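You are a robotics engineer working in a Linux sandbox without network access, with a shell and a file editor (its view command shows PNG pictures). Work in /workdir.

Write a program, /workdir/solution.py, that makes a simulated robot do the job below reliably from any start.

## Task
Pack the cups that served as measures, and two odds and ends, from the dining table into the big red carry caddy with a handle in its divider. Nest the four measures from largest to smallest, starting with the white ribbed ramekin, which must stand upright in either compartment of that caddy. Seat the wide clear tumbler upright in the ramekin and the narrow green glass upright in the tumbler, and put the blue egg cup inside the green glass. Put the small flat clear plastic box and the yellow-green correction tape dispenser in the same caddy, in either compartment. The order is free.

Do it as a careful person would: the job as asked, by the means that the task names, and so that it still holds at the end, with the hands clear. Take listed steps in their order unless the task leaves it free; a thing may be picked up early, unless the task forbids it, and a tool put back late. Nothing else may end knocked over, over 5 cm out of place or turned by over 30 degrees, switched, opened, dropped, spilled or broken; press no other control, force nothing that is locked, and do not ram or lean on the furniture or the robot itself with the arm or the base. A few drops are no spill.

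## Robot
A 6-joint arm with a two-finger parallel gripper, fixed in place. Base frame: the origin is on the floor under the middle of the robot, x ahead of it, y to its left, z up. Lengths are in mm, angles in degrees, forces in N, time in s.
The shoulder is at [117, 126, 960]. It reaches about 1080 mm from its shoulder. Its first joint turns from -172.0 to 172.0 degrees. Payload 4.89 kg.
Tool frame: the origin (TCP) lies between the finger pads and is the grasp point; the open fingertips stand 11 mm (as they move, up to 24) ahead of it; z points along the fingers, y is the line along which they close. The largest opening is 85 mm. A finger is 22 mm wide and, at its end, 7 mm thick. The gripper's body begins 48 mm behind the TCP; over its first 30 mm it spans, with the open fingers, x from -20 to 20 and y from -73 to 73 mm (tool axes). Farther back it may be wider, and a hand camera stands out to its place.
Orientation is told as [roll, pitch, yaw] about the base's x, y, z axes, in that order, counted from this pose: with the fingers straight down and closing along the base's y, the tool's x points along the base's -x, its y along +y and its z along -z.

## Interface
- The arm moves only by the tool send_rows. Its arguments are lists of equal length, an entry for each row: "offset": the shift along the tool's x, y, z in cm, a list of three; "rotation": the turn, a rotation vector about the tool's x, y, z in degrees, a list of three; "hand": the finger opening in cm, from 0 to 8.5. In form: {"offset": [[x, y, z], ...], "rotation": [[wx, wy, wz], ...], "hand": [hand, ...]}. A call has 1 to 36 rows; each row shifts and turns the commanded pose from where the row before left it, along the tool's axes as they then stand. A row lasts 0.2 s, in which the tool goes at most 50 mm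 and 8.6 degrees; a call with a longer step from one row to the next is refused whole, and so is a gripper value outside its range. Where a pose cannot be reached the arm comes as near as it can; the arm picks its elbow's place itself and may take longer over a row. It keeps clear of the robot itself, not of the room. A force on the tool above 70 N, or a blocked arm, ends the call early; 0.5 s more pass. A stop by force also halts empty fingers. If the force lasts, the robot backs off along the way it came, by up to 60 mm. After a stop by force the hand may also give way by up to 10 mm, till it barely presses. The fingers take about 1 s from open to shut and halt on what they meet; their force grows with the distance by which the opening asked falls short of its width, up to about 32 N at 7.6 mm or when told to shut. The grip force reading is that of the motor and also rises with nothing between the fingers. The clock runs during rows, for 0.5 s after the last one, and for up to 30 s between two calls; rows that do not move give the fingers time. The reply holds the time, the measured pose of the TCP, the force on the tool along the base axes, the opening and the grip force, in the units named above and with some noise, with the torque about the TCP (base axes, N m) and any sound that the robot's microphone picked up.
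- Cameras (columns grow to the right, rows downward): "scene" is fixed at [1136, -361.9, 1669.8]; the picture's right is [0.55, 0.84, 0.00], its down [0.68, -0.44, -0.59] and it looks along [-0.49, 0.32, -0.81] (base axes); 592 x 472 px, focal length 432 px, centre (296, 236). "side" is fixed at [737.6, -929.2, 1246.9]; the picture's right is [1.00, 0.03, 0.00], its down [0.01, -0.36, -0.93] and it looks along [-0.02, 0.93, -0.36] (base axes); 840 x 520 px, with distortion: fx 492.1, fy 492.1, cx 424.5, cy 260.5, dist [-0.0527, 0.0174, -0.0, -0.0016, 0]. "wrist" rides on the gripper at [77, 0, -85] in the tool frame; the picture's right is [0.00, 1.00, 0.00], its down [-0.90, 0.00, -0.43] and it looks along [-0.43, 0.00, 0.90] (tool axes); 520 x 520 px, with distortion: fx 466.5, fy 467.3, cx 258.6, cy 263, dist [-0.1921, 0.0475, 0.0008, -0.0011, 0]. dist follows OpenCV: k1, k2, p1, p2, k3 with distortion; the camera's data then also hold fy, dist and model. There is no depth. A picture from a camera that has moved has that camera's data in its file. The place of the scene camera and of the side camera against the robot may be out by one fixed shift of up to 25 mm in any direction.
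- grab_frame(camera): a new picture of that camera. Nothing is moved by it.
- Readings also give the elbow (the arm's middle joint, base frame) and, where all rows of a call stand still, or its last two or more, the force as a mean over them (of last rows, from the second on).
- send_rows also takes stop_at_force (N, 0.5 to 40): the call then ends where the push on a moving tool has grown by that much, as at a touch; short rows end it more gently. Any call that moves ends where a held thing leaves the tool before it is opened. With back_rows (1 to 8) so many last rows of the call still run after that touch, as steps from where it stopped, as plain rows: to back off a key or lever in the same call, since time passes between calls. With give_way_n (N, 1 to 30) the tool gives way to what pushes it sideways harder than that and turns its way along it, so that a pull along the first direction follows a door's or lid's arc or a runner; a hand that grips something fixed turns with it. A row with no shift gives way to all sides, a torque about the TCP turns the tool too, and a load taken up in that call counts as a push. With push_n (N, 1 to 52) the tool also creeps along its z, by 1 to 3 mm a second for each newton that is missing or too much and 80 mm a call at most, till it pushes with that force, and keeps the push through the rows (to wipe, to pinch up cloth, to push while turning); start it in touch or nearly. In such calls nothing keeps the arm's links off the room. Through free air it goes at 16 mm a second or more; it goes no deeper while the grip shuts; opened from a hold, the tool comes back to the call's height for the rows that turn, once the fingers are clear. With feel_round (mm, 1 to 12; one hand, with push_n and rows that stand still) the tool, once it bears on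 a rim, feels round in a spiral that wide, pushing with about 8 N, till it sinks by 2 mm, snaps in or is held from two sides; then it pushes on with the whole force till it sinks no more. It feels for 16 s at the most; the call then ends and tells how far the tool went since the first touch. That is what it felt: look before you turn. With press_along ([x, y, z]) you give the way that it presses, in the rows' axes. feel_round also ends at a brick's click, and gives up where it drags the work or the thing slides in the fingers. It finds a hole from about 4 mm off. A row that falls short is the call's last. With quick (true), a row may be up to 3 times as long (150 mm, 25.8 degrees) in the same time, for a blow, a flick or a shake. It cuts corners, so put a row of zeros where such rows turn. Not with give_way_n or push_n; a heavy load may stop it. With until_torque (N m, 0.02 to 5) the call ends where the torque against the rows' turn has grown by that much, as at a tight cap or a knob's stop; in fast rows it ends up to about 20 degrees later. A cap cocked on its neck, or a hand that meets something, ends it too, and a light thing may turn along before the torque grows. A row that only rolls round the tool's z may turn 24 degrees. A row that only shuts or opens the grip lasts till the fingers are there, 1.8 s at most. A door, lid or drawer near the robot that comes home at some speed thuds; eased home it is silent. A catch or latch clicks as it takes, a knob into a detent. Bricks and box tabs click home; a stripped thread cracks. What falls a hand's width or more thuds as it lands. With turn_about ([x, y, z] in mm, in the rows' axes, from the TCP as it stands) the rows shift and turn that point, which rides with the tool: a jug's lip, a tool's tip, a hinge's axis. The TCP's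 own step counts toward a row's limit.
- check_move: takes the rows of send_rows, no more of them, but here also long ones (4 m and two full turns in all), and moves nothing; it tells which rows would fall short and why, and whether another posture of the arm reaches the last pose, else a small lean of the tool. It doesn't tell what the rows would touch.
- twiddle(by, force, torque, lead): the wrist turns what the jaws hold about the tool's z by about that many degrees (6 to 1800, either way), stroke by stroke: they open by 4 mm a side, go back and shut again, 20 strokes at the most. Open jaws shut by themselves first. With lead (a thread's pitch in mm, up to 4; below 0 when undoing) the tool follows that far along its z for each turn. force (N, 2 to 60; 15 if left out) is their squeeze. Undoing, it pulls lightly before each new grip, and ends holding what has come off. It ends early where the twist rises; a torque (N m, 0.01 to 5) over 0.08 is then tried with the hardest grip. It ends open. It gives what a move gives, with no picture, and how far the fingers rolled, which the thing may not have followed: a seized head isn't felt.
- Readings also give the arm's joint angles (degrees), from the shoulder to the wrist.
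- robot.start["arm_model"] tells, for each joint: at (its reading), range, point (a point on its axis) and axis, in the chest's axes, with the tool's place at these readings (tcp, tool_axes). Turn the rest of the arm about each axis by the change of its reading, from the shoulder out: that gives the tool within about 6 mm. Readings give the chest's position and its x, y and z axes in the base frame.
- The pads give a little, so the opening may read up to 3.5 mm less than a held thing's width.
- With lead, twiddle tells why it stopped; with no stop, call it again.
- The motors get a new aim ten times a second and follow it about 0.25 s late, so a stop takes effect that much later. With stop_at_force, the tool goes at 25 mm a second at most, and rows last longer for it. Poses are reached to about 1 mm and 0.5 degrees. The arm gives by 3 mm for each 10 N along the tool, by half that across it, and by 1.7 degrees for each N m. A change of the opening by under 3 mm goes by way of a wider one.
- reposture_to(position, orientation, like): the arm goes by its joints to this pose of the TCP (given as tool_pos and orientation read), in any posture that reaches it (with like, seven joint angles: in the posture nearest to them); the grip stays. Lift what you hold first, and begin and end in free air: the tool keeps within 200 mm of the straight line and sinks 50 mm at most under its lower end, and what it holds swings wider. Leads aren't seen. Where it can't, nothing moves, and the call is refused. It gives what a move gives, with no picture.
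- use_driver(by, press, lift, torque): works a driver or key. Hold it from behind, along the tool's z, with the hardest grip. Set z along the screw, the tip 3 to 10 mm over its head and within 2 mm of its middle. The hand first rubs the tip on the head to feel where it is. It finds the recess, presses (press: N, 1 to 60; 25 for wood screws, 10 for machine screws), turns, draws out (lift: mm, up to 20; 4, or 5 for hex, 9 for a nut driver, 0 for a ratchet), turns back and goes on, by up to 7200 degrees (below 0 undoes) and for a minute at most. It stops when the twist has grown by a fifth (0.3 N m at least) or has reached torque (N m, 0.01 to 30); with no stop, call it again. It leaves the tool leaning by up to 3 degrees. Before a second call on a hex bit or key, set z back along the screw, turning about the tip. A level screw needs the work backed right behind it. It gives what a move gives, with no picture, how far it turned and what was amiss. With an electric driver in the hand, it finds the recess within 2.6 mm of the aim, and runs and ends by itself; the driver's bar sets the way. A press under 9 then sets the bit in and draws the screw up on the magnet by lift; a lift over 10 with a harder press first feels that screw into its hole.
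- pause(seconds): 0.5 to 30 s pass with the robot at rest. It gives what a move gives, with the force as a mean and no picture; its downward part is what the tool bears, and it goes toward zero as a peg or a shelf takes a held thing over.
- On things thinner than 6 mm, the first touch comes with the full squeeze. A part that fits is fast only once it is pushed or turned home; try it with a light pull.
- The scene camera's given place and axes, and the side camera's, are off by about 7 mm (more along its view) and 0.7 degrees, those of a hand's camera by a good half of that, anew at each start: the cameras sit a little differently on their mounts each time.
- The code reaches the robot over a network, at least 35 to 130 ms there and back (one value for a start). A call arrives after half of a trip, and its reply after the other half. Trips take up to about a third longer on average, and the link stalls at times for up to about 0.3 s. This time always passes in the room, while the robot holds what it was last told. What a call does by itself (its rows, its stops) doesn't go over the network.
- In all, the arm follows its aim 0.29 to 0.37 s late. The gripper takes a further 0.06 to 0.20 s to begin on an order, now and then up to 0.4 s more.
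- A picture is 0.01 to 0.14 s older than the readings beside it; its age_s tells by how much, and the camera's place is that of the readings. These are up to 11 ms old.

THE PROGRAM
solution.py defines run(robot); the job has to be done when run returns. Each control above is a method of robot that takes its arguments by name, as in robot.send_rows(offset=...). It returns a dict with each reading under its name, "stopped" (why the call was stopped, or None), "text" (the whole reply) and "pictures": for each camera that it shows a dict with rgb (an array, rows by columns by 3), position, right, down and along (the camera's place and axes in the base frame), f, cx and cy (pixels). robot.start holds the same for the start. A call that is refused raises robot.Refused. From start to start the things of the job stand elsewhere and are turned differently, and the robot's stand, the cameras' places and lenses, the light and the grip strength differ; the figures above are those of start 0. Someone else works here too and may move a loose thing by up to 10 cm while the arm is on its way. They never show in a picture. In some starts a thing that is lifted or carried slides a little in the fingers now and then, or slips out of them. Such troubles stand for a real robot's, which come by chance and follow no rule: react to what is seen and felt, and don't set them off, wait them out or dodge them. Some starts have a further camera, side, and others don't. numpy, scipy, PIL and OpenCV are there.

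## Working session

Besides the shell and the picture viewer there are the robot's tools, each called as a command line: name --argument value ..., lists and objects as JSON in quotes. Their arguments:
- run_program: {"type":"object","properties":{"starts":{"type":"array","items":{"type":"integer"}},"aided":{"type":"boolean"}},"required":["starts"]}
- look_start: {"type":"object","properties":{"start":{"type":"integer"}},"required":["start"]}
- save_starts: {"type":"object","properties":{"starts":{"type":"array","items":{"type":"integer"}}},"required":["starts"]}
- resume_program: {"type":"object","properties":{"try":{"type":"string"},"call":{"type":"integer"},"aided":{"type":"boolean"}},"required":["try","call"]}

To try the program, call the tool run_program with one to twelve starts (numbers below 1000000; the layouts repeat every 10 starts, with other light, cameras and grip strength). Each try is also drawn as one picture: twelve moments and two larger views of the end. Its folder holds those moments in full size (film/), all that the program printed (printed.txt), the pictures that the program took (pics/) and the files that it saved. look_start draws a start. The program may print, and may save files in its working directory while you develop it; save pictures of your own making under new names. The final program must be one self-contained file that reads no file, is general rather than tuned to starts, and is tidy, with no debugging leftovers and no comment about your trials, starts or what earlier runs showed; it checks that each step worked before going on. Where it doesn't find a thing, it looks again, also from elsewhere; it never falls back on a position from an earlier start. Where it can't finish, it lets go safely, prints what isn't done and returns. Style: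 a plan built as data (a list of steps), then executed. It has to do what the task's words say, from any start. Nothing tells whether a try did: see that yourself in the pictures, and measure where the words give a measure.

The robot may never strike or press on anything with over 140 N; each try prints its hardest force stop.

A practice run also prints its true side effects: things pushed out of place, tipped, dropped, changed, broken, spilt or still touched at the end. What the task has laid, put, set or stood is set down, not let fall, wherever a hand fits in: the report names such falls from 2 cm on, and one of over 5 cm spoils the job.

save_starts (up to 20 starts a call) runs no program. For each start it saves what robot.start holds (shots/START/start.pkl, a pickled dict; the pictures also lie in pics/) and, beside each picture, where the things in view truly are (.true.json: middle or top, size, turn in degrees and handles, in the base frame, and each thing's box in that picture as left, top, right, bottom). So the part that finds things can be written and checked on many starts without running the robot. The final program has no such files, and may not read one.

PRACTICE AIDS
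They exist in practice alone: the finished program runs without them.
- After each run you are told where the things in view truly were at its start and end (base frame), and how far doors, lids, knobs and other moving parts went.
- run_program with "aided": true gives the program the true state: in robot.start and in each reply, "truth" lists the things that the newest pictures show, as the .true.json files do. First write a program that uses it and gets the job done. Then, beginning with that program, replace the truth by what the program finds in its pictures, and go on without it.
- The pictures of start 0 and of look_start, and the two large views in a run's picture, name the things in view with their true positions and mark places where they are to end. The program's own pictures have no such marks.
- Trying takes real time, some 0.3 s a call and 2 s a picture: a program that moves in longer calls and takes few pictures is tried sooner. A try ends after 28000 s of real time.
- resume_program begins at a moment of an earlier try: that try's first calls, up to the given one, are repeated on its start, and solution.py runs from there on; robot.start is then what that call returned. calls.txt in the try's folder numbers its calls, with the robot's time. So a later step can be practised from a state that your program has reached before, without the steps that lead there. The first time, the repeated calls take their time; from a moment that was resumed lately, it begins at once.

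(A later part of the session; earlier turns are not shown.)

View /workdir/runs/020_start64/film.png

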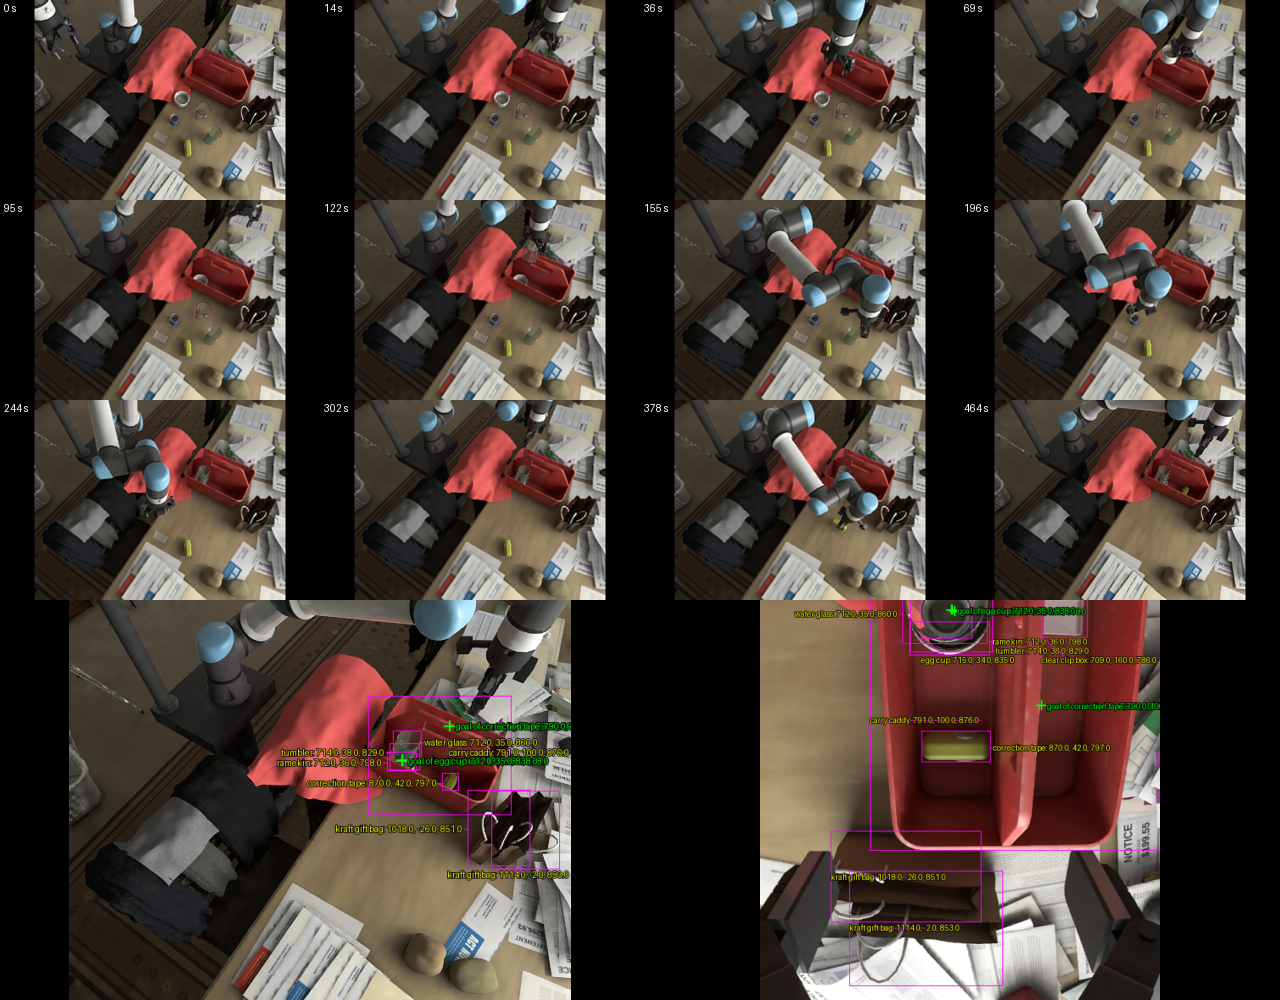

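```bash
cd /workdir && sed -n 470,900p solution.py
```

```text
def finger_outline(opening):
    """The outer side of a finger, from its tip back, as rows of half width (x), y and z."""
    y, tip = opening / 2, finger_tip(opening)
    return np.array([
        [11, y + 6.5, tip], [11, y + 12.5, tip - 7], [11, y + 13, tip - 35], [14, y + 16, tip - 38],
        [14, y + 30, tip - 46], [19, 62 + 0.12 * opening, -62 - 0.35 * opening], [19, 38, -100]])


def finger_parts(opening):
    """The corners of the convex parts of the fingers that the hand's camera sees."""
    outer = finger_outline(opening)
    inner = np.c_[outer[:, 0], 0 * outer[:, 1] + opening / 2, outer[:, 2]]
    parts = np.vstack([outer[:3], inner[:3]]), np.vstack([outer[2:6], inner[2:5]])
    return [np.vstack([part * [x, y, 1] for x in (-1, 1)]) for part in parts for y in (-1, 1)]


def hand_points(opening):
    """Points on the fingers, the gripper's body, the box on its back and the camera."""
    outline = finger_outline(opening)
    finger = np.vstack([outline, along(outline, 12)])
    parts = [finger * [x, y, 1] for x in (-1, 0, 1) for y in (-1, 1)]
    parts += [ring(38, z)[::3] for z in range(-95, -200, -20)]
    for y in (-18, 0, 18):
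        for corners in ([[-37, y, -81], [-54, y, -81], [-54, y, -126]],
                        [[38, y, -122], [66, y, -108], [66, y, -95], [88, y, -82], [97, y, -105]]):
            parts += [corners, along(corners, 12)]
    return np.vstack(parts)


@dataclass
class Room:
    """The things that the arm has to keep clear of, and the poses that it has tried before."""

    arm: Arm
    obstacles: list
    tried: list

    def gaps(self, poses, points, rise):
        """For each pose: the least gap to the obstacles while the tool comes down to it by the rise."""
        spots = poses[:, None, :3] + np.einsum("nij,pj->npi", tool_axes(poses), points)
        joints = self.arm.posture(poses)[1]
        gap = np.full(len(poses), np.inf)
        for thing in self.obstacles:
            gap = np.minimum(gap, thing.distance(joints).min(axis=1) - WRIST_RADIUS)
            for lift in np.arange(0, rise + 1, 25) if isinstance(thing.shape, Caddy) else [0]:
                gap = np.minimum(gap, thing.distance(spots + lift * UP).min(axis=1))
        return gap

    def merits(self, poses, points, rise=0):
        """How good each pose is, from its gap and its spare reach: 1 is ample, below 0 is unfit."""
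        spare = np.minimum(self.arm.posture(poses)[0], self.arm.posture(raised(poses, rise + HOVER))[0])
        merit = np.minimum((spare - LEAST_SPARE) / GOOD_SPARE, 1)
        reached = merit > 0
        if reached.any():
            gap = self.gaps(poses[reached], points, rise)
            merit[reached] = np.minimum(merit[reached], (gap - LEAST_GAP) / GOOD_GAP)
        for pose in self.tried:
            merit[(apart(poses, pose) < 25) & (abs(wrapped(poses[:, 5] - pose[5])) < 25)] *= 0.6
        return merit


# ---------------------------------------------------------------- grasps

# Where the tool goes, its openings to come in with, to hold with and to let go with, the width
# that it reads while it holds, and the thing in the tool frame.
Grasp = namedtuple("Grasp", "pose approach hold release width held")

# Where a thing may be set down: the feet and yaws to choose from, the room around them, how far
# above the foot lies the rim that it has to pass, and the point that the wrist keeps toward.
Berth = namedtuple("Berth", "feet yaws room depth toward")

ALL_ROUND = np.arange(-150, 151, 15)
INSIDE_SPREAD = 19  # spread much harder, the fingertips fold in


def family(thing, angles, anchors, depth, openings):
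    """Poses that all hold the thing alike, with the fingertips that deep past the anchors."""
    approach, _, _, width = openings
    poses = np.c_[np.broadcast_to(anchors, (len(angles), 3)), angles]
    axes = tool_axes(poses)
    poses[:, :3] -= axes[:, :, 2] * (finger_tip(width) - depth)
    hand = np.vstack([hand_points(approach), hand_points(width)])
    lowest = (axes[:, 2] @ hand.T).min(axis=1) + poses[:, 2]
    poses[:, 2] += np.maximum(thing.foot[2] + 5 - lowest, 0)
    if isinstance(thing.shape, Cup):
        thing = replace(thing, axes=turn("z", poses[0, 5]))
    return Grasp(poses, *openings, thing.seen_from(poses[0]))


def around(width, room=25):
    """The openings for a thing that is held between the fingers."""
    return min(width + room, FULL_OPENING), 0, min(width + 12, FULL_OPENING), width


def by_rim(thing, bearing):
    """A wide cup is pinched by its wall."""
    cup, yaws = thing.shape, bearing + ALL_ROUND
    across = turn("z", yaws)[:, :, 1] * (cup.rim - cup.wall / 2)
    for side, pitch in product((1, -1), (0, -5, -10)):
        angles = [(side * cup.flare, pitch, yaw) for yaw in yaws]
        yield family(thing, angles, thing.top - side * across, 26, (30, 0, 20, cup.wall + 1))


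def from_outside(thing, bearing):
    """A narrower cup is held around its top."""
    for pitch in range(0, -41, -5):
        angles = [(0, pitch, yaw) for yaw in bearing + ALL_ROUND]
        yield family(thing, angles, thing.top, 27, around(2 * thing.shape.rim - 1))


def from_inside(thing, bearing):
    """A cup that leaves no room for fingers around it is held by spreading them in it."""
    angles = [(0, 0, yaw) for yaw in bearing + ALL_ROUND]
    yield family(thing, angles, thing.top, 15, (3, INSIDE_SPREAD, 3, INSIDE_SPREAD))


def by_sides(thing, bearing):
    """A block is held across its width. The closing pads turn it flat against them."""
    block = thing.shape
    for flip, pitch, roll in product((0, 180), range(-40, 41, 5), range(-36, 37, 6)):
        openings = around(block.width, 20 + block.height * np.sin(np.radians(abs(roll))))
        grasp = family(thing, [(roll, pitch, thing.yaw + flip)], thing.middle, 33 - block.height / 2, openings)
        axes = tool_axes([0, 0, 0, 0, pitch, 0]).T
        yield grasp._replace(held=Thing(block, grasp.held.middle * [1, 0, 1] - axes[:, 2] * block.height / 2, axes))


def by_mouth(thing, bearing):
    """A tipped cup is taken from beyond its mouth, so that the hand can turn it upright."""
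    cup = thing.holding(thing.shape.lying())
    anchor, openings = cup.to_world([0, 0, cup.shape.height - 10]), around(2 * cup.shape.rim - 1)
    for lean in range(35, 61, 5):
        grasp = family(thing, [(0, lean, thing.yaw + 90 - 90 * thing.shape.way)], anchor, 19, openings)
        yield grasp._replace(held=cup.seen_from(grasp.pose[0]))


def by_body(thing, bearing):
    """A tipped cup is taken by its middle, to be laid down elsewhere."""
    cup = thing.holding(thing.shape.lying())
    anchor = cup.to_world([0, 0, (cup.shape.floor + cup.shape.height) / 2])
    openings = around(cup.shape.rim + cup.shape.foot)
    for flip, pitch, roll in product((0, 180), range(-30, 31, 5), range(-18, 19, 6)):
        yield family(thing, [(roll, pitch, thing.yaw + flip)], anchor, 10, openings)


GRIPS = {"rim": by_rim, "outside": from_outside, "inside": from_inside, "sides": by_sides,
         "mouth": by_mouth, "body": by_body}


def upright_poses(held, feet, yaws):
    """Tool poses that stand the held thing upright at each of the feet, with each of the yaws."""
    x, y, z = FINGERS_DOWN @ held.axes[:, 2]
    roll, pitch = np.degrees([np.arctan2(y, z), -np.arcsin(x)])
    own_yaw = held.carried_by(np.array([0, 0, 0, roll, pitch, 0])).yaw
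    poses = np.array([[*foot, roll, pitch, yaw - own_yaw] for foot in feet for yaw in yaws])
    poses[:, :3] -= tool_axes(poses) @ held.foot
    return poses


def best_landing(grasp, berth):
    """The merit and the tool's pose of the best way to set the held thing down in the berth."""
    poses = upright_poses(grasp.held, berth.feet, berth.yaws)
    merit = berth.room.merits(poses, np.vstack([hand_points(grasp.release), grasp.held.hull()[::2]]), berth.depth)
    best = np.argmax(merit - apart(berth.room.arm.posture(poses)[1], berth.toward).mean(axis=1) / 4000)
    return merit[best], poses[best]


def fit_grasps(thing, grip, room):
    """The grasps that have room and reach, each with its merit, the roomiest and most upright first."""
    bearing, options = room.arm.bearing(thing.foot), []
    for grasps in GRIPS[grip](thing, bearing):
        merit = room.merits(grasps.pose, hand_points(grasps.approach))
        best = np.argmax(merit - abs(wrapped(grasps.pose[:, 5] - bearing - 45)) / 1000)
        roll, pitch = abs(grasps.pose[best, 3:5])
        if merit[best] >= 0:
            options.append((merit[best] - roll / 50 - pitch / 100, grasps._replace(pose=grasps.pose[best])))
    return sorted(options, key=lambda option: -option[0])


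def best_grasp(thing, grip, room, berth):
    """A good grasp, if possible one that fits into the berth as well, or None."""

    def worth(option):
        landing = best_landing(option[1], berth)[0]
        return option[0] + (landing if landing >= 0 else -10)

    options = fit_grasps(thing, grip, room)[:10]
    return max(options, key=worth)[1] if options else None


def handier(shape, berth):
    """The berth narrowed to one place where a tipped cup can be taken by its mouth, from the cleared side."""
    places = [Thing(shape, foot, turn("z", yaw)) for foot in berth.feet for yaw in berth.yaws]
    for place in sorted(places, key=lambda place: apart(place.to_world([100 * shape.way, 0, 0]), berth.toward)):
        if len(fit_grasps(place, "mouth", berth.room)) > 3:
            return berth._replace(feet=[place.foot], yaws=[place.yaw])
    return berth


# ---------------------------------------------------------------- pictures


def edge_field(rgb, shown):
    """Three layers: the edges as vectors of doubled angle and length up to 1, and what is shown."""
    smooth = cv2.GaussianBlur(np.sqrt(rgb + 2), (0, 0), 0.8)
    dx, dy = (cv2.Sobel(smooth, cv2.CV_32F, *order) for order in ((1, 0), (0, 1)))
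    tensor = np.dstack([(dx * dx - dy * dy).sum(2), 2 * (dx * dy).sum(2), (dx * dx + dy * dy).sum(2)])
    tensor = cv2.GaussianBlur(tensor, (0, 0), 0.8)
    strength = np.sqrt(tensor[..., 2:]) + 1e-3
    shown = cv2.erode(shown, np.ones((5, 5), np.uint8))
    grain = np.percentile(strength[shown > 0], 30) if shown.any() else 1
    edges = tensor[..., :2] / (strength * (strength + 3 * grain))
    return np.dstack([edges * shown[..., None], shown]).astype(np.float32)


def doubled(ways):
    """Directions of lines as they appear in an edge field."""
    x, y = np.moveaxis(unit(ways[..., :2]), -1, 0)
    return np.stack([y * y - x * x, -2 * x * y], axis=-1)


class View:
    """A picture with its camera, less the parts that the hidden sets of points cover."""

    def __init__(self, picture, hidden=()):
        self.position = np.array(picture["position"])
        self.axes = np.array([picture["right"], picture["down"], picture["along"]]).T
        self.focal = np.array([picture["f"], picture.get("fy", picture["f"])])
        self.centre = np.array([picture["cx"], picture["cy"]])
        self.distortion = picture.get("dist", np.zeros(5))
        self.rgb = picture["rgb"] + np.float32(2)
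        self.shown = np.ones(self.rgb.shape[:2], np.uint8)
        for points in hidden:
            self.shown &= 1 - cv2.dilate(self.cover(points), np.ones((7, 7), np.uint8))
        self.fields = {}

    def project(self, points):
        """Pixels of points; those well out of sight land far off the picture."""
        local = (points - self.position) @ self.axes
        depth = np.maximum(local[..., 2], 1)
        x, y = local[..., 0] / depth, local[..., 1] / depth
        k1, k2, p1, p2, k3 = self.distortion
        r2 = np.minimum(x * x + y * y, 1.5)
        radial = 1 + r2 * (k1 + r2 * (k2 + r2 * k3))
        bent = np.stack([x * radial + 2 * p1 * x * y + p2 * (r2 + 2 * x * x),
                         y * radial + 2 * p2 * x * y + p1 * (r2 + 2 * y * y)], axis=-1)
        return np.clip(bent * self.focal + self.centre, -2e4, 2e4).astype(np.float32)

    def cover(self, points):
        """Mask of the pixels that the points' hull covers."""
        mask = np.zeros_like(self.shown)
        cv2.fillConvexPoly(mask, cv2.convexHull(self.project(points).round().astype(np.int32)), 1)
        return mask

    def silhouette(self, points):
        """The closed line through those of the points that bound their hull in this picture."""
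        corners = cv2.convexHull(self.project(points), returnPoints=False).ravel()
        return points[np.r_[corners, corners[0]]]

    def edges(self, blur=0):
        """The edge field, blurred by about that many pixels."""
        level = 2 ** int(np.log2(blur)) if blur >= 1 else 0
        if level not in self.fields:
            self.fields[level] = (cv2.GaussianBlur(self.edges(), (0, 0), level) if level else
                                  edge_field(self.rgb, self.shown))
        return self.fields[level]

    def laid_on(self, grid, colour):
        """The edge field of the picture as it lies on a grid of points, and where it has the colour."""
        pixels = self.project(grid)
        rgb = cv2.remap(cv2.GaussianBlur(self.rgb, (0, 0), 0.7), pixels, None, cv2.INTER_LINEAR)
        edges = edge_field(rgb, cv2.remap(self.shown, pixels, None, cv2.INTER_NEAREST))
        return np.dstack([edges, edges[..., 2] * colour.test(*cv2.split(rgb))])

    def support(self, points, tangents, blur=0):
        """For rows of points: how much edge runs along each one's tangent, and whether it is shown."""
        pixels = self.project(points)
        ways = doubled(self.project(points + tangents) - pixels)
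        blur *= self.focal[0] / np.linalg.norm(points[0].mean(axis=0) - self.position)
        found = cv2.remap(self.edges(blur), pixels, None, cv2.INTER_LINEAR)
        return np.array([(found[..., :2] * ways).sum(axis=2), found[..., 2]])


# ---------------------------------------------------------------- matching shapes to pictures

# Ways in which a fit may move a thing: a shift and a rotation vector in one row.
SHIFT_X, SHIFT_Y, SHIFT_Z, SPIN = np.eye(6)[[0, 1, 2, 5]]
SHIFTS = [SHIFT_X, SHIFT_Y, SHIFT_Z]
CLEARLY, FAINTLY = 0.38, 0.25  # scores

# The score is the mean edge along a thing's lines, lengthwise or crosswise, whichever is less.
# Shown tells in how many whole pictures' worth it is in sight; colour is 1 where it just has enough.
Match = namedtuple("Match", "score shown colour")


def edge_samples(lines):
    """Points on the lines, and the lines' directions there."""
    spacing = max(2, max(np.ptp(line, axis=0).max() for line in lines) / 40)
    chains = [along(line, spacing) for line in lines]
    return (np.vstack([(chain[1:] + chain[:-1]) / 2 for chain in chains]),
            np.vstack([unit(np.diff(chain, axis=0)) for chain in chains]))


def edges_shown(thing, view):
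    """The lines of a thing and its silhouette, in its own frame."""
    if isinstance(thing.shape, Tipped):
        return [thing.shape.contour(thing.to_own(view.position))]
    return thing.shape.edges() + [thing.to_own(view.silhouette(thing.hull()))]


def pad_edges(hand, view):
    """The edges of the open fingers' pads, in the tool frame."""
    face = loop(PAD.length, PAD.width, PAD.bevel, 0)[:, [0, 2, 1]]
    face += [0, FULL_OPENING / 2, finger_tip(FULL_OPENING) - PAD.width / 2]
    inner, outer = face[np.r_[-2:21]], face[np.r_[-2:8]] + [0, PAD.height, 0]
    return [line * [1, y, 1] for line in (inner, outer) for y in (-1, 1)]


def on_the_level(shape):
    """The ways in which a standing thing is fitted. The caddy also gauges the table's height."""
    return [SHIFT_X, SHIFT_Y] + {Cup: [], Caddy: [SHIFT_Z, SPIN]}.get(type(shape), [SPIN])


def least_score(shape):
    """The score that proves a thing. Of tipped cups, clear ones show faintly and the rest have look-alikes."""
    if isinstance(shape, Tipped):
        return 0.3 if shape.colour is CLEAR else 0.42
    return CLEARLY


def fit(thing, views, freedom, step, edges=edges_shown):
    """Moves a thing, in ever smaller steps, to where its edges meet those of the pictures."""
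    moves = np.array(list(product((0, -1, 1), repeat=len(freedom)))) @ np.array(freedom)
    size = np.linalg.norm(thing.hull() - thing.middle, axis=1).mean()
    while step > 0.15:
        samples = [edge_samples(edges(thing, view)) for view in views]
        for _ in range(6):
            spins = Rotation.from_rotvec(moves[:, 3:] * step / size).as_matrix()
            feet = thing.middle + moves[:, :3] * step + spins @ (thing.foot - thing.middle)
            turned = (spins @ thing.axes).transpose(0, 2, 1)
            edge, shown = sum(view.support(feet[:, None] + points @ turned, tangents @ turned, 0.7 * step).mean(axis=2)
                              for view, (points, tangents) in zip(views, samples))
            best = np.argmax(edge / (shown + 0.1))
            thing = Thing(thing.shape, feet[best], turned[best].T)
            if best == 0:
                break
        step /= 2
    return thing


def match(thing, views):
    """How well the pictures show a thing at its place."""
    sums, pixels = np.zeros((2, 2)), []
    for view in views:
        points, tangents = edge_samples(edges_shown(thing, view))
        lengthwise = abs(tangents[:, 0]) > abs(tangents[:, 1])
        support = view.support(thing.to_world(points)[None], tangents[None] @ thing.axes.T)[:, 0]
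        sums += [support[:, part].mean(axis=1) for part in (lengthwise, ~lengthwise)]
        pixels.append(view.rgb[view.cover(thing.hull()) & view.shown > 0])
    edge, shown = sums.T
    coloured = thing.shape.colour.test(*np.vstack(pixels).T)
    share = coloured.sum() / max(len(coloured), 1)
    return Match(min(edge / (shown + 0.1)), shown.mean(), share / thing.shape.colour.share)


def candidates(shape, views, centre, radius):
    """Where around the centre, standing at its height, the pictures show the shape's top edge best."""
    points, tangents = edge_samples([shape.outline()])
    size = apart(points, [0, 0]).max()
    pixel = max(2, size / 50)
    half = int(size / pixel) + 2
    steps = np.arange(-radius - size, radius + size, pixel)
    grid = centre + np.dstack(np.broadcast_arrays(steps, steps[:, None], points[0, 2]))
    *layers, coloured = cv2.split(sum(view.laid_on(grid, shape.colour) for view in views))
    best, best_yaw = np.zeros((2, *grid.shape[:2]))
    for yaw in [0] if isinstance(shape, Cup) else np.arange(0, 180, np.degrees(2.5 * pixel / size)):
        axes = turn("z", yaw)
        columns, rows, _ = ((points @ axes.T / pixel).round().astype(int) + half).T
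        ways = doubled(tangents @ axes.T)
        kernel = np.zeros((2 * half + 1, 2 * half + 1, 3), np.float32)
        np.add.at(kernel, (rows, columns), np.c_[ways - ways.mean(axis=0), np.ones(len(rows))] / len(rows))
        a, b, shown = (cv2.filter2D(layer, -1, part, borderType=cv2.BORDER_CONSTANT)
                       for layer, part in zip(layers, cv2.split(kernel)))
        score = (a + b) / (shown + 1)
        best_yaw[score > best] = yaw
        best = np.maximum(best, score)
    window = (2 * half, 2 * half)
    best *= cv2.blur(coloured, window) > cv2.blur(layers[2], window) * shape.colour.share / 3
    peaks = np.argwhere((best == cv2.dilate(best, np.ones((15, 15)))) & (best > 0.08) & (apart(grid, centre) < radius))
    peaks = sorted(map(tuple, peaks), key=lambda peak: -best[peak])[:20 if isinstance(shape, Tipped) else 5]
    return [Thing(shape, np.r_[grid[peak][:2], centre[2]], turn("z", best_yaw[peak])) for peak in peaks]


def search(shapes, views, centre, radius, possible, least=CLEARLY):
    """The thing of one of these shapes that shows best around the centre, at a place that is possible."""
    best = None
    for shape in shapes:
        for guess in filter(possible, candidates(shape, views, centre, radius)):
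            thing = fit(guess, views, on_the_level(shape), 8 if isinstance(shape, (Caddy, Tipped)) else 3)
            score, shown, colour = match(thing, views)
            score *= np.interp(colour, [0, 1], [0.5, 1])
            if score > least and shown > min(1.3, 0.7 * len(views)) and possible(thing):
                least, best = score, thing
    return best


# ---------------------------------------------------------------- the hand's camera

Shot = namedtuple("Shot", "picture pose opening")
LENS, LENS_SLANT = np.array([77.0, 0.0, -85.0]), 25.5  # in the tool frame


class Eye:
    """The hand's camera, and by how much it sits otherwise than it is said to."""

    def __init__(self, arm):
        self.arm = arm
        self.shift, self.spin = np.zeros(3), AXES
        self.album = []

    def shoot(self):
        self.album.append(Shot(self.arm.picture("wrist"), self.arm.pose, self.arm.width))
        return self.album[-1]

    def view(self, shot):
        axes, tcp = tool_axes(shot.pose), shot.pose[:3]
        spin = axes @ self.spin @ axes.T
        camera = {way: spin @ shot.picture[way] for way in ("right", "down", "along")}
        camera["position"] = tcp + spin @ (shot.picture["position"] + axes @ self.shift - tcp)
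        return View({**shot.picture, **camera}, [from_tool(shot.pose, part) for part in finger_parts(shot.opening)])
```

```bash
cd /workdir && sed -n 900,1328p solution.py
```

```text
        return View({**shot.picture, **camera}, [from_tool(shot.pose, part) for part in finger_parts(shot.opening)])

    def viewpoint(self, target, yaw, slant, height):
        """A pose at that height from which the camera sees the target that far off the plumb line."""
        pose = np.array([0, 0, height, 0, (LENS_SLANT - slant) / 2, yaw])
        lens = from_tool(pose, LENS)
        back = turn("z", yaw)[:, 0] * (lens[2] - target[2]) * np.tan(np.radians(slant))
        pose[:2] = (target - back - lens)[:2]
        return self.arm.within_reach(pose)

    def learn_shift(self, shots):
        """From where the open fingers stand in the pictures."""
        pose = shots[0].pose
        views = [View({**shots[0].picture, "rgb": shot.picture["rgb"]}) for shot in shots]
        hand = fit(Thing(PAD, pose[:3], tool_axes(pose)), views, SHIFTS, 4, pad_edges)
        self.shift = -hand.seen_from(pose).foot

    def learn_spin(self, shots, cups):
        """From how the pictures disagree on where the cups are."""
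        sightings = []
        for shot in shots:
            view = self.view(shot)
            for index, cup in enumerate(cups):
                seen = fit(cup, [view], SHIFTS, 3)
                score, shown, _ = match(seen, [view])
                if score > 0.45 and shown > 0.9:
                    ray = unit(seen.top - view.position)
                    weight = AXES - 0.9 * np.outer(ray, ray)
                    sightings.append((index, shot.pose, seen.seen_from(shot.pose).top, weight))

        def misfit(values):
            spin, tops = Rotation.from_rotvec(values[:3], degrees=True), values[3:].reshape(-1, 3)
            return np.concatenate([values[:3]] + [weight @ (from_tool(pose, spin.apply(top)) - tops[index])
                                                  for index, pose, top, weight in sightings])

        guess = np.concatenate([np.zeros(3)] + [cup.top for cup in cups])
        values = least_squares(misfit, guess, loss="soft_l1", f_scale=0.5).x
        self.spin = Rotation.from_rotvec(values[:3], degrees=True).as_matrix() @ self.spin


# ---------------------------------------------------------------- the job

DINING_TABLE = 760  # the usual height, a first guess until the table is measured
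SAFE, FAR = 250, 380  # heights over the table: clear of all that stands on it, and for an overview
NEARBY = 130  # so far someone may have moved a thing
ROLL = 300  # so far a cup that has slipped may end up from the places where things were taken
SWEEP = 75  # to either side; beyond that the arm would meet the robot's body
ATTEMPTS = 8
EMPTY = 3  # with less between them, the fingers hold nothing
TOUCH, BUMP = 3, 5  # forces: to set a thing down with, and to stop at on the way
INSIDE_DROP = 35  # the knuckles meet the glass's rim when the egg cup is this far from its floor


class Packer:
    """Finds the things and carries out the steps of the plan."""

    def __init__(self, robot):
        self.arm = Arm(robot)
        self.eye = Eye(self.arm)
        self.shapes = {name: shapes[:1] for name, shapes in SHAPES.items()}  # nothing has fallen over yet
        self.things = {}  # name: the thing as last seen or left
        self.vacated = []  # places on the table from which a thing has been taken
        self.tried = []  # poses of the grasps and landings of the step in hand
        self.grip = None  # the kind of grip that was tried last
        self.grasp = None  # the grasp in use

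    @property
    def table(self):
        return self.things[CADDY].foot[2] if CADDY in self.things else DINING_TABLE

    def others(self, *names):
        return [thing for name, thing in self.things.items() if name not in names]

    def is_packed(self, name):
        """Whether the thing was in the caddy when it was last seen or left."""
        if name == CADDY or name not in self.things:
            return False
        caddy = self.things[CADDY]
        return caddy.shape.contains(*caddy.to_own(self.things[name].foot))

    def is_holding(self):
        return self.grasp is not None and self.arm.width > EMPTY

    def is_filled(self, name):
        """Whether another thing was in this cup, and so hid a part of it."""
        cup = self.things[name]
        return any(other.foot[2] > cup.foot[2] and cup.distance(other.foot) < -10 for other in self.others(name))

    # ---- looking

    def look(self, target, yaw, slant, height):
        self.arm.opening = FULL_OPENING
        with suppress(OutOfReach):
            self.arm.travel(self.eye.viewpoint(target, yaw, slant, self.table + height), self.table + SAFE)
        return self.eye.view(self.eye.shoot())

    def look_round(self, spot):
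        """Three views of a spot on the table, beginning on the side where the hand is."""
        spot, bearing = np.r_[spot[:2], self.table + 40], self.arm.bearing(spot)
        side = 1 if self.arm.pose[5] > bearing else -1
        return [self.look(spot, bearing + side * yaw, slant, FAR) for yaw, slant in ((70, 22), (0, 15), (-70, 22))]

    def look_closely(self, name):
        thing = self.things[name]
        if name == CADDY:
            return self.look_round(thing.foot)
        yaw = self.arm.bearing(thing.foot)
        if self.is_packed(name):  # along the compartment, so that no wall hides it
            yaw += wrapped(2 * (self.things[CADDY].yaw - yaw)) / 2
        return [self.look(thing.top, yaw, slant, SAFE) for slant in (5, 22)]

    def place_test(self, name, others):
        """A test of whether the named thing can be at a place, apart from the others."""

        def possible(thing):
            if isinstance(thing.shape, Tipped) and all(apart(thing.foot, foot) > ROLL for foot in self.vacated):
                return False
            return name == CADDY or all(other.distance(thing.foot + 10 * UP) > 5 for other in others)

        return possible

    def hints(self, names):
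        """Where the scene camera seems to show these things. It is good for a rough place only."""
        scene = [View(self.arm.picture("scene"))]
        caddy = self.things.get(CADDY)
        centre = np.r_[caddy.foot[:2] if caddy else self.arm.base[:2] + [450, 0], self.table]
        found = [search(self.shapes[name], scene, centre, 650 if caddy else 800,
                        self.place_test(name, self.others(name)), FAINTLY) for name in names]
        return [thing.foot for thing in found if thing]

    def spots(self, name):
        """Where to look for a thing: where it was, where it seems to be, then ever farther from there."""
        last = self.things.get(name) or self.things.get(CADDY)
        middle = last.foot if last else self.arm.base + [600, 0, 0]
        if name in self.things:
            yield middle
        yield from self.hints([name])
        ways = turn("z", np.linspace(-SWEEP, SWEEP, 9))[:, :, 0]
        spots = [self.arm.base + way * reach for way in ways for reach in (600, 800)]
        yield from sorted(spots, key=lambda spot: apart(spot, middle))

    def notice(self, names, views, spot):
        """Searches the views for these things on the table. Returns whether they show any."""
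        centre, found = np.r_[spot[:2], self.table], {}
        for name in names:
            possible = self.place_test(name, [*self.others(*names), *found.values()])
            if thing := search(self.shapes[name], views, centre, 400, possible):
                found[name] = thing
        self.things.update(found)
        return bool(found)

    def measure(self, name, views):
        """Fits a thing to the views, near its last place. Returns whether they show it there."""
        thing = self.things[name]
        freedom = on_the_level(thing.shape) + [SHIFT_Z] * self.is_packed(name)
        seen = fit(thing, views, freedom, 8 if name == CADDY else 3)
        sunk = self.is_packed(name) and seen.foot[2] < self.table - 12
        there = not sunk and match(seen, views).score > (FAINTLY if self.is_filled(name) else least_score(seen.shape))
        if there:
            self.things[name] = seen
        return there

    def sight(self, name):
        """Looks closely at where a thing should be, and around there. Returns whether it is found."""
        views = self.look_closely(name)
        if self.measure(name, views):
            return True
        possible = self.place_test(name, [] if self.is_packed(name) else self.others(name))
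        moved = search(self.shapes[name], views, self.things[name].foot, NEARBY, possible)
        if moved:
            self.things[name] = moved
        return bool(moved) and self.measure(name, self.look_closely(name))

    def locate(self, name):
        """Looks at one spot after the other, until the thing is seen from close by."""
        if name in self.things and self.sight(name):
            return
        for spot in self.spots(name):
            if self.notice([name], self.look_round(spot), spot) and self.sight(name):
                return
        raise Lost(f"the {name} is nowhere to be seen")

    def survey(self, names):
        """Finds the caddy, the table's height and the things, and learns how the camera sits."""
        eye = self.eye
        hints = self.hints(names)
        eye.learn_shift([eye.shoot()])
        self.locate(CADDY)
        spot = np.median(hints or [self.things[CADDY].foot], axis=0)
        self.look_round(spot)
        shots = eye.album[-6:]
        eye.learn_shift(eye.album)
        self.notice(names, [eye.view(shot) for shot in shots], spot)
        eye.learn_spin(shots, [thing for thing in self.things.values() if isinstance(thing.shape, Cup)])
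        views = [eye.view(shot) for shot in shots]
        self.measure(CADDY, views)
        self.notice(names, views, spot)
        for name in names:
            if name not in self.things:
                with suppress(Lost):
                    self.locate(name)
        self.shapes = SHAPES

    def check_load(self):
        """Measures how the thing sits in the fingers, in which it may have slid or swung."""
        grasp, pose = self.grasp, self.arm.pose
        if self.arm.width < max(grasp.width / 2, EMPTY):
            raise Trouble("it is not in the fingers")
        views, expected = [self.eye.view(self.eye.shoot())], grasp.held.carried_by(pose)
        if grasp.hold:  # spread fingers centre their load, but read the same without it
            if match(expected, views).colour < 1:
                raise Trouble("it is not on the fingers")
            return
        slides = [fit(replace(expected, foot=expected.foot - by * UP), views, [SHIFT_Z], 2) for by in (0, 7, 14, 21)]
        slid = max(slides, key=lambda thing: match(thing, views).score - abs(thing.foot - expected.foot)[2] / 200)
        sagged = [grasp.held.carried_by(pose - [0, 0, 0, 0, by, 0]) for by in (12, 24, 36) if expected.tilt > 45]
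        forward, closing, outward = tool_axes(pose).T
        freedom = [np.r_[forward, 0, 0, 0], np.r_[outward, 0, 0, 0], np.r_[0, 0, 0, closing]]
        swung = max((fit(thing, views, freedom, 2) for thing in [slid, *sagged]),
                    key=lambda thing: match(thing, views).score)
        seen = swung if match(swung, views).score > match(slid, views).score + 0.1 else slid
        if match(seen, views).score > FAINTLY:
            self.grasp = grasp._replace(held=seen.seen_from(pose))

    # ---- where things belong

    def room(self, obstacles):
        return Room(self.arm, obstacles, self.tried)

    def in_place(self, step):
        thing, host = self.things[step.name], self.things[step.into]
        x, y, z = host.to_own(thing.foot)
        if isinstance(thing.shape, Tipped):
            return False
        if step.into == CADDY:
            return host.shape.contains(x, y, z) and abs(z - host.shape.floor) < 12
        return np.hypot(x, y) < host.shape.rim - thing.shape.foot and -20 < z - host.shape.floor < 10

    def berth(self, step):
        """The nest goes into the corner nearest to the robot, the odds and ends wherever there is room."""
        thing, host = self.things[step.name], self.things[step.into]
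        shape, yaws = host.shape, self.things[CADDY].yaw + np.arange(0, 360, 10)
        obstacles, floor = self.others(step.name), shape.floor + INSIDE_DROP * (step.grip == "inside")
        if step.into != CADDY:
            feet = [host.foot + floor * UP]
            obstacles = [self.things[CADDY]] + [other for other in self.others(step.name, CADDY)
                                                if apart(other.foot, host.foot) > 20]
        elif isinstance(thing.shape, Cup):
            corners = host.to_world([(x, y, floor) for x in (-80, 80) for y in (-shape.lane, shape.lane)])
            feet = [min(corners, key=lambda foot: 2 * apart(foot, self.arm.base) + apart(foot, thing.foot))]
        else:
            lanes = [side * (shape.lane + offset) for side in (-1, 1) for offset in (-3, 0)]
            feet = host.to_world([(x, y, floor) for x in range(-100, 101, 20) for y in lanes])
            yaws = host.yaw + np.array([80, 90, 100, -80, -90, -100])
        return Berth(feet, yaws, self.room(obstacles), shape.height - floor, self.arm.base)

    def stopover(self, step):
        """The cleared part of the table, where a thing can be set down and taken afresh."""
        room, shape = self.room(self.others(step.name)), SHAPES[step.name][0]
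        feet = [foot for foot in self.vacated if fit_grasps(Thing(shape, foot), step.grip, room)]
        middle = np.mean(self.vacated + [self.things[step.name].foot], axis=0)
        return Berth(feet, np.arange(0, 360, 15), room, 0, middle)

    # ---- moving things

    def approach(self, name, grasp):
        """Brings the fingers over the thing and looks once more. Returns the grasp, set right."""
        arm, thing = self.arm, self.things[name]
        arm.opening = grasp.approach
        arm.travel(arm.within_reach(raised(grasp.pose, self.table + SAFE - grasp.pose[2])), self.table + SAFE)
        arm.travel(raised(grasp.pose, HOVER), 0, step=25)
        views = [self.eye.view(self.eye.shoot())]
        seen = fit(thing, views, on_the_level(thing.shape), 2)
        if match(seen, views).score < least_score(seen.shape) or apart(seen.foot, thing.foot) > 5:
            raise Trouble("it is no longer where it was")
        self.things[name] = seen
        return grasp._replace(pose=grasp.pose + np.r_[seen.foot - thing.foot, 0, 0, 0])

    def pick(self, name, grasp):
        arm = self.arm
        self.tried.append(grasp.pose)
        arm.settle(raised(grasp.pose, HOVER))
        if arm.feel_to(grasp.pose, BUMP, step=8):
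            if arm.pose[2] > grasp.pose[2] + 6:
                raise Trouble("the fingers met something on their way down")
            arm.move(raised(arm.pose, 2))
        self.grasp = grasp
        arm.set_opening(grasp.hold)
        if not grasp.width / 2 < arm.width < grasp.width + 15:
            raise Trouble("the fingers did not close on it")
        arm.move(raised(arm.pose, 40), step=10)
        arm.travel(self.carrying(arm.pose), 0, step=30)
        self.check_load()

    def carrying(self, pose):
        """The pose, raised until the held thing clears all that stands on the table."""
        return raised(pose, self.table + SAFE - self.grasp.held.carried_by(pose).foot[2])

    def carry(self, pose):
        above = self.carrying(pose)
        self.arm.travel(above, above[2], step=30)

    def put(self, name, pose, depth):
        """Lowers the held thing by touch, corrected from a last look over the rim, and lets go."""
        arm, goal = self.arm, self.grasp.held.carried_by(pose)
        self.tried.append(pose)
        self.carry(pose)
        for leeway in (12, 30):  # a thing that has slid since the look touches down early
            if arm.feel_to(raised(pose, depth + 30), BUMP, step=15):
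                raise Trouble("something is in the way")
            self.check_load()
            pose = upright_poses(self.grasp.held, [goal.foot], [goal.yaw])[0]
            arm.settle(raised(pose, depth + 20))
            if not arm.feel_to(raised(pose, -12), TOUCH, step=4):
                raise Trouble("there is nothing to set it on")
            if arm.pose[2] < pose[2] + leeway:
                break
            arm.move(raised(pose, depth + 35))
        else:
            raise Trouble("it does not go all the way down")
        self.things[name] = self.grasp.held.carried_by(pose)
        self.things[name].foot[2] -= INSIDE_DROP * bool(self.grasp.hold and depth)
        self.release()

    def release(self):
        self.arm.set_opening(self.grasp.release)
        self.grasp = None
        self.withdraw()

    def withdraw(self, height=SAFE):
        """Straight up to that height over the table, with the fingers as they are."""
        arm = self.arm
        rise = self.table + height - arm.pose[2]
        if rise > 0:
            arm.travel(raised(arm.pose, min(rise, 60)), 0, step=15)
            arm.travel(raised(arm.pose, self.table + height - arm.pose[2]), 0, step=30)

    def set_back(self):
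        """Lowers the held thing to where it was taken or, failing that, where the hand is."""
        arm, origin = self.arm, self.grasp.pose
        try:
            if apart(arm.pose, origin) > 15:
                self.carry(origin)
            arm.feel_to(raised(origin, -2), TOUCH)
        except Trouble:
            if self.is_holding():
                arm.feel_to(raised(arm.pose, self.table - arm.pose[2]), TOUCH)

    def let_go(self):
        """After trouble: sets back what the fingers still hold, and brings the hand clear."""
        if self.is_holding():
            with suppress(Trouble):
                self.set_back()
        if self.is_holding():
            self.arm.set_opening(self.grasp.release)
        self.grasp = None
        self.withdraw()

    def ways(self, step, stopover):
        """Grips for a thing, each with the berth that it leads to. A tipped cup is first stood up."""
        shape = self.things[step.name].shape
        if not isinstance(shape, Tipped):
            return [(step.grip, self.berth(step))]
        ways = [("mouth", stopover), ("body", handier(shape, stopover))] if stopover.feet else []
        return sorted(ways, key=lambda way: way[0] == self.grip)

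    def move_thing(self, step):
        """Takes a thing to its berth or, where the grasp does not fit in there, nearer on the table."""
        name, thing, stopover = step.name, self.things[step.name], self.stopover(step)
        for grip, berth in self.ways(step, stopover):
            if grasp := best_grasp(thing, grip, self.room(self.others(name)), berth):
                break
        else:
            raise Trouble("the hand has no room or no reach to take it")
        self.grip = grip
        grasp = self.approach(name, grasp)
        if grip == step.grip and not self.is_packed(name):
            self.vacated.append(thing.foot)
        self.pick(name, grasp)
        merit, pose = best_landing(self.grasp, berth)
        if merit < 0 and stopover.feet:
            berth = stopover
            merit, pose = best_landing(self.grasp, berth)
        if merit < 0:
            raise Trouble("there is no room to set it down")
        self.put(name, pose, berth.depth)

    def carry_out(self, step):
        """Returns None once the thing is seen in its place, else what stands against it."""
        reason = "it does not stay in its place"
        self.tried.clear()
        for attempt in range(ATTEMPTS + 1):
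            try:
                if attempt or self.is_packed(step.name):
                    self.locate(step.into)
                self.locate(step.name)
                if self.in_place(step):
                    return None
                if attempt < ATTEMPTS:
                    self.move_thing(step)
            except Lost as lost:
                return str(lost)
            except Trouble as trouble:
                reason = str(trouble)
                self.let_go()
        return reason


def run(robot):
    packer = Packer(robot)
    undone = {step.name: "not begun" for step in PLAN}
    try:
        packer.survey([step.name for step in PLAN])
        for step in PLAN + PLAN:  # the second time round catches up and checks what can still be seen
            covered = any(other.into == step.name and other.name not in undone for other in PLAN)
            if step.into in undone:
                undone[step.name] = f"the {step.into} is not in its place"
            elif not covered:
                undone[step.name] = packer.carry_out(step)
                if undone[step.name] is None:
                    del undone[step.name]
        packer.withdraw(FAR)
    except (Trouble, robot.Refused) as trouble:
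        print(f"Stopped: {trouble}")
        with suppress(Trouble, robot.Refused):
            packer.let_go()
    for step in PLAN:
        if step.name in undone:
            print(f"Not done: the {step.name} into the {step.into} ({undone[step.name]})")
```

```bash
cd /workdir && for s in 60 61 62 63 64 65 66 67 68 69 70 71; do echo -n "$s: "; awk '{printf "%s", ($4=="grab_frame")?"P":"m"}' runs/020_start$s/calls.txt | sed -E 's/^PPP(mP){9,10}/S/' ; echo; done; ls runs/020_start64/pics | head; ls runs/020_start64/pics | wc -l; for s in 60 61 62 63 64 65 66 67 68 69 70 71; do echo -n "$s: "; grep -c grab_frame runs/020_start$s/calls.txt; done
```

```text
60: SmPmmPmmmmmmmPmmPmmmmmmPmPmPmPmPmPmPmmPmmmmmPmmPmmmmmmPmPmPmPmPmPmmPmmmmPmmPmmmmmmmmPmPmPmPmPmPmmPmmmmmPmmPmmmmmmmmPmPmPmPmPmPmmPmmmmmPmmPmmmmmmmPmPmPmPmPmPmPmmPmmmmmmPmmPmmmmmmPmPmPmPmPmPmPmPmPmPmPmPmPmPmPmPmPmPmPmm
61: SmPmmPmmmmmPmmPmmmmmmPmPmPmPmPmPmPmmPmmmmmPmmPmmmmmmPmPmPmPmPmPmmPmmmmmPmmPmmmmmmPmPmPmPmPmPmmPmmmmmPmmPmmmmmmPmPmPmPmPmPmmPmmmmmPmmPmmmmmmmmPmPmPmPmPmPmPmmPmmmmmmPmmPmmmmmmPmPmPmPmPmPmPmPmPmPmPmPmPmPmPmPmPmPmPmm
62: SPmPmPmPmPmPmPmPmmPmmmmmmPmmPmmmmmmPmPmPmPmPmPmPmmPmmmmmmmPmmPmmmmmPmmmmmmPmPmPmPmPmPmmPmmmmmmmPmmPmmmmmmPmPmPmPmPmPmmPmmmmmmPmmPmmmmmmmPmPmPmPmPmPmmPmmmmmPmmPmmmmmmPmPmPmPmPmPmPmmPmmmmmPmmPmmmmmmmPmPmPmPmPmPmPmPmPmPmPmPmPmPmPmPmPmPmPmm
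63: SmPmmPmmmmmmPmmPmmmmmmmPmPmPmPmPmPmPmmPmmmmmPmmPmmmmmmPmPmPmPmPmPmmPmmmmmPmmPmmmmmmmPmPmPmPmPmPmmPmmmmmPmmPmmmmmmmmPmPmPmPmPmPmmPmmmmmPmmPmmmmmmmPmPmPmPmPmPmPmmPmmmmmPmmPmmmmmmmmPmPmPmPmPmPmPmPmPmPmPmPmPmPmPmPmPmPmPmm
64: SmPmmPmmmmmPmmPmmmmmmPmPmPmPmPmPmPmmPmmmmmmmPmmPmmmmmmmPmPmPmPmPmPmmPmmmmmPmmPmmmmmmPmPmPmPmPmPmmPmmmmmmPmmPmmmmmmPmPmPmPmPmPmmPmmmmmPmmPmmmmmmPmPmPmPmPmPmPmmPmmmmPmmPmPmPmPmPmPmPmPmPmPmmPmmmmmPmmmPmmmmmmmPmPmPmPmPmPmPmPmPmPmPmPmPmPmPmPmPmPmPmm
65: SmPmmPmmmmmPmmPmmmmmmPmPmPmPmPmPmPmmPmmmmmPmmPmmmmmmmPmPmPmPmPmPmmPmmmmmmmPmmPmmmmmmPmPmPmPmPmPmmPmmmmPmmPmmmmmmPmPmPmPmPmPmmPmmmmmPmmPmmmmmmmPmPmPmPmPmPmPmmPmmmmmPmmPmmmmmmmmPmPmPmPmPmmPmmmmmPmmPmmmmmmmPmPmPmPmPmPmPmPmPmPmPmPmPmPmPmPmPmPmPmm
66: SmPmmPmmmmmPmmPmmmmmmmmPmPmPmPmPmPmPmmPmmmmmmPmmPmmmmmmmmPmPmPmPmPmPmmPmmmmmmPmmPmmmmmmmPmPmPmPmPmPmmPmmmmmPmmPmmmmmmPmPmPmPmPmPmmPmmmmPmmPmmmmmmPmPmPmPmPmPmPmmPmmmmmmPmmPmmmmmmPmPmPmPmPmPmPmPmPmPmPmPmPmPmPmPmPmPmPmm
67: SmPmmPmmmmmmPmmPmmmmmmmPmPmPmPmPmPmPmmPmmmmPmmPmmmmmmmPmPmPmPmPmPmmPmmmmmmPmmPmmmmmmPmPmPmPmPmPmmPmmmmmmPmmPmmmmmmPmPmPmPmPmPmmPmmmmmPmmPmmmmmmmmPmPmPmPmPmPmPmmPmmmmmPmmPmmmmmmPmPmPmPmPmPmPmPmPmPmPmPmPmPmPmPmPmPmPmm
68: SPmPmPmPmPmPmPmPmmPmmmmmPmmPmmmmmmPmPmPmPmPmPmPmmPmmmmmPmmPmmmmmmPmPmPmPmPmPmmPmmmmmmPmmPmmmmmmPmPmPmPmPmPmmPmmmmmmmPmmPmmmmmmPmPmPmPmPmPmmPmmmmmmPmmPmmmmmmmPmPmPmPmPmPmPmmPmmmmmPmmPmmmmmmmPmPmPmPmPmPmPmPmPmPmPmPmPmPmPmPmPmPmPmm
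69: SmPmmPmmmmmPmmPmmmmmmPmPmPmPmPmPmPmmPmmmPmPmPmPmPmPmmPmmmmmmPmmPmmmmmmPmPmPmPmPmPmmPmmmmPmmPmmmmmmPmPmPmPmPmPmmPmmmmmmPmmPmmmmmmPmPmPmPmPmPmmPmmmmmPmmPmmmmmmmmPmPmPmPmPmPmPmmPmmmmmPmmPmmmmmmPmPmPmPmPmPmPmPmPmPmPmPmPmPmPmPmPmPmPmm
70: SmPmmPmmmmmPmmPmmmmmmPmPmPmPmPmPmPmmPmmmmmPmmPmmmmmmPmPmPmPmPmPmmPmmmmPmmPmmmmmmmPmPmPmPmPmPmmPmmmmPmmPmmmmmmmmPmPmPmPmPmPmmPmmmmmPmmPmmmmmmmPmPmPmPmPmPmPmmPmmmmmPmmPmmmmmmmPmPmPmPmPmPmPmPmPmPmPmPmPmPmPmPmPmPmPmm
71: SmPmmPmmmmmPmmPmmmmmmPmPmPmPmPmPmPmmPmmmmmPmmPmmmmmmPmPmPmPmPmPmmPmmmmmmmPmmPmmmmmmmmPmPmPmPmPmPmmPmmmmPmmPmmmmmmmmPmPmPmPmPmPmmPmmmmPmmPmmmmmmmPmPmPmPmPmPmPmmPmmmmmPmmPmmmmmmPmPmPmPmPmPmPmPmPmPmPmPmPmPmPmPmPmPmPmm
000_scene.json
000_scene.png
000_side.json
000_side.png
000_wrist.json
000_wrist.png
001_scene.json
001_scene.png
002_wrist.json
002_wrist.png
196
60: 83
61: 83
62: 90
63: 83
64: 95
65: 91
66: 83
67: 83
68: 89
69: 90
70: 83
71: 83
```

```bash
cd /workdir && cat > t_mont.py <<'EOF'
import sys, glob, cv2, numpy as np, os, json
run, a, b, out = sys.argv[1], int(sys.argv[2]), int(sys.argv[3]), sys.argv[4]
calls=[l.split() for l in open(f"runs/{run}/calls.txt")]
grabs=[c for c in calls if c[3]=="grab_frame"]
files=sorted(glob.glob(f"runs/{run}/pics/*.png"))
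files=[f for f in files if not os.path.basename(f).startswith("000")]
tiles=[]
for i in range(a,b):
    im=cv2.resize(cv2.imread(files[i]),(320,320))
    cv2.putText(im,f"{os.path.basename(files[i])[:-4]} c{grabs[i][0]} {grabs[i][1]}s",(3,16),0,0.5,(0,255,255),1)
    tiles.append(im)
while len(tiles)%4: tiles.append(0*tiles[0])
cv2.imwrite(out,np.vstack([np.hstack(tiles[i:i+4]) for i in range(0,len(tiles),4)]))
EOF
python3 t_mont.py 020_start64 57 73 v/m64.png; python3 t_mont.py 020_start69 19 31 v/m69.png; python3 t_mont.py 020_start62 7 35 v/m62.png; python3 t_mont.py 020_start68 7 19 v/m68.png; sed -n 186,232p runs/020_start64/calls.txt | tr '\n' ';'; echo; sed -n 50,85p runs/020_start69/calls.txt | tr '\n' ';'
```

```text
186 329.0 s grab_frame;187 332.1 s send_rows;188 334.2 s send_rows;189 334.3 s grab_frame;190 337.0 s send_rows;191 337.0 s grab_frame;192 339.7 s send_rows;193 339.8 s grab_frame;194 343.7 s send_rows;195 343.7 s grab_frame;196 345.4 s send_rows;197 345.5 s grab_frame;198 348.7 s send_rows;199 348.7 s grab_frame;200 351.4 s send_rows;201 351.5 s grab_frame;202 354.1 s send_rows;203 354.2 s grab_frame;204 359.0 s send_rows;205 359.1 s grab_frame;206 360.3 s send_rows;207 360.4 s grab_frame;208 376.0 s send_rows;209 378.3 s send_rows;210 378.4 s grab_frame;211 379.5 s send_rows;212 381.9 s send_rows;213 383.8 s send_rows;214 385.7 s send_rows;215 387.9 s send_rows;216 388.0 s grab_frame;217 396.0 s send_rows;218 397.1 s send_rows;219 401.8 s send_rows;220 401.9 s grab_frame;221 403.1 s send_rows;222 404.1 s send_rows;223 411.6 s send_rows;224 413.3 s send_rows;225 415.2 s send_rows;226 417.0 s send_rows;227 418.7 s send_rows;228 418.8 s grab_frame;229 421.4 s send_rows;230 421.5 s grab_frame;231 424.2 s send_rows;232 424.2 s grab_frame;
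50 95.6 s grab_frame;51 96.8 s send_rows;52 96.9 s grab_frame;53 99.4 s send_rows;54 99.5 s grab_frame;55 101.2 s send_rows;56 101.2 s grab_frame;57 103.7 s send_rows;58 105.7 s send_rows;59 105.8 s grab_frame;60 107.7 s send_rows;61 109.2 s send_rows;62 111.0 s send_rows;63 111.0 s grab_frame;64 112.3 s send_rows;65 112.4 s grab_frame;66 114.5 s send_rows;67 114.6 s grab_frame;68 115.8 s send_rows;69 115.9 s grab_frame;70 118.7 s send_rows;71 118.7 s grab_frame;72 120.0 s send_rows;73 120.0 s grab_frame;74 122.3 s send_rows;75 124.4 s send_rows;76 124.4 s grab_frame;77 125.5 s send_rows;78 126.6 s send_rows;79 129.0 s send_rows;80 130.9 s send_rows;81 132.7 s send_rows;82 135.0 s send_rows;83 135.0 s grab_frame;84 138.4 s send_rows;85 145.9 s send_rows;
```

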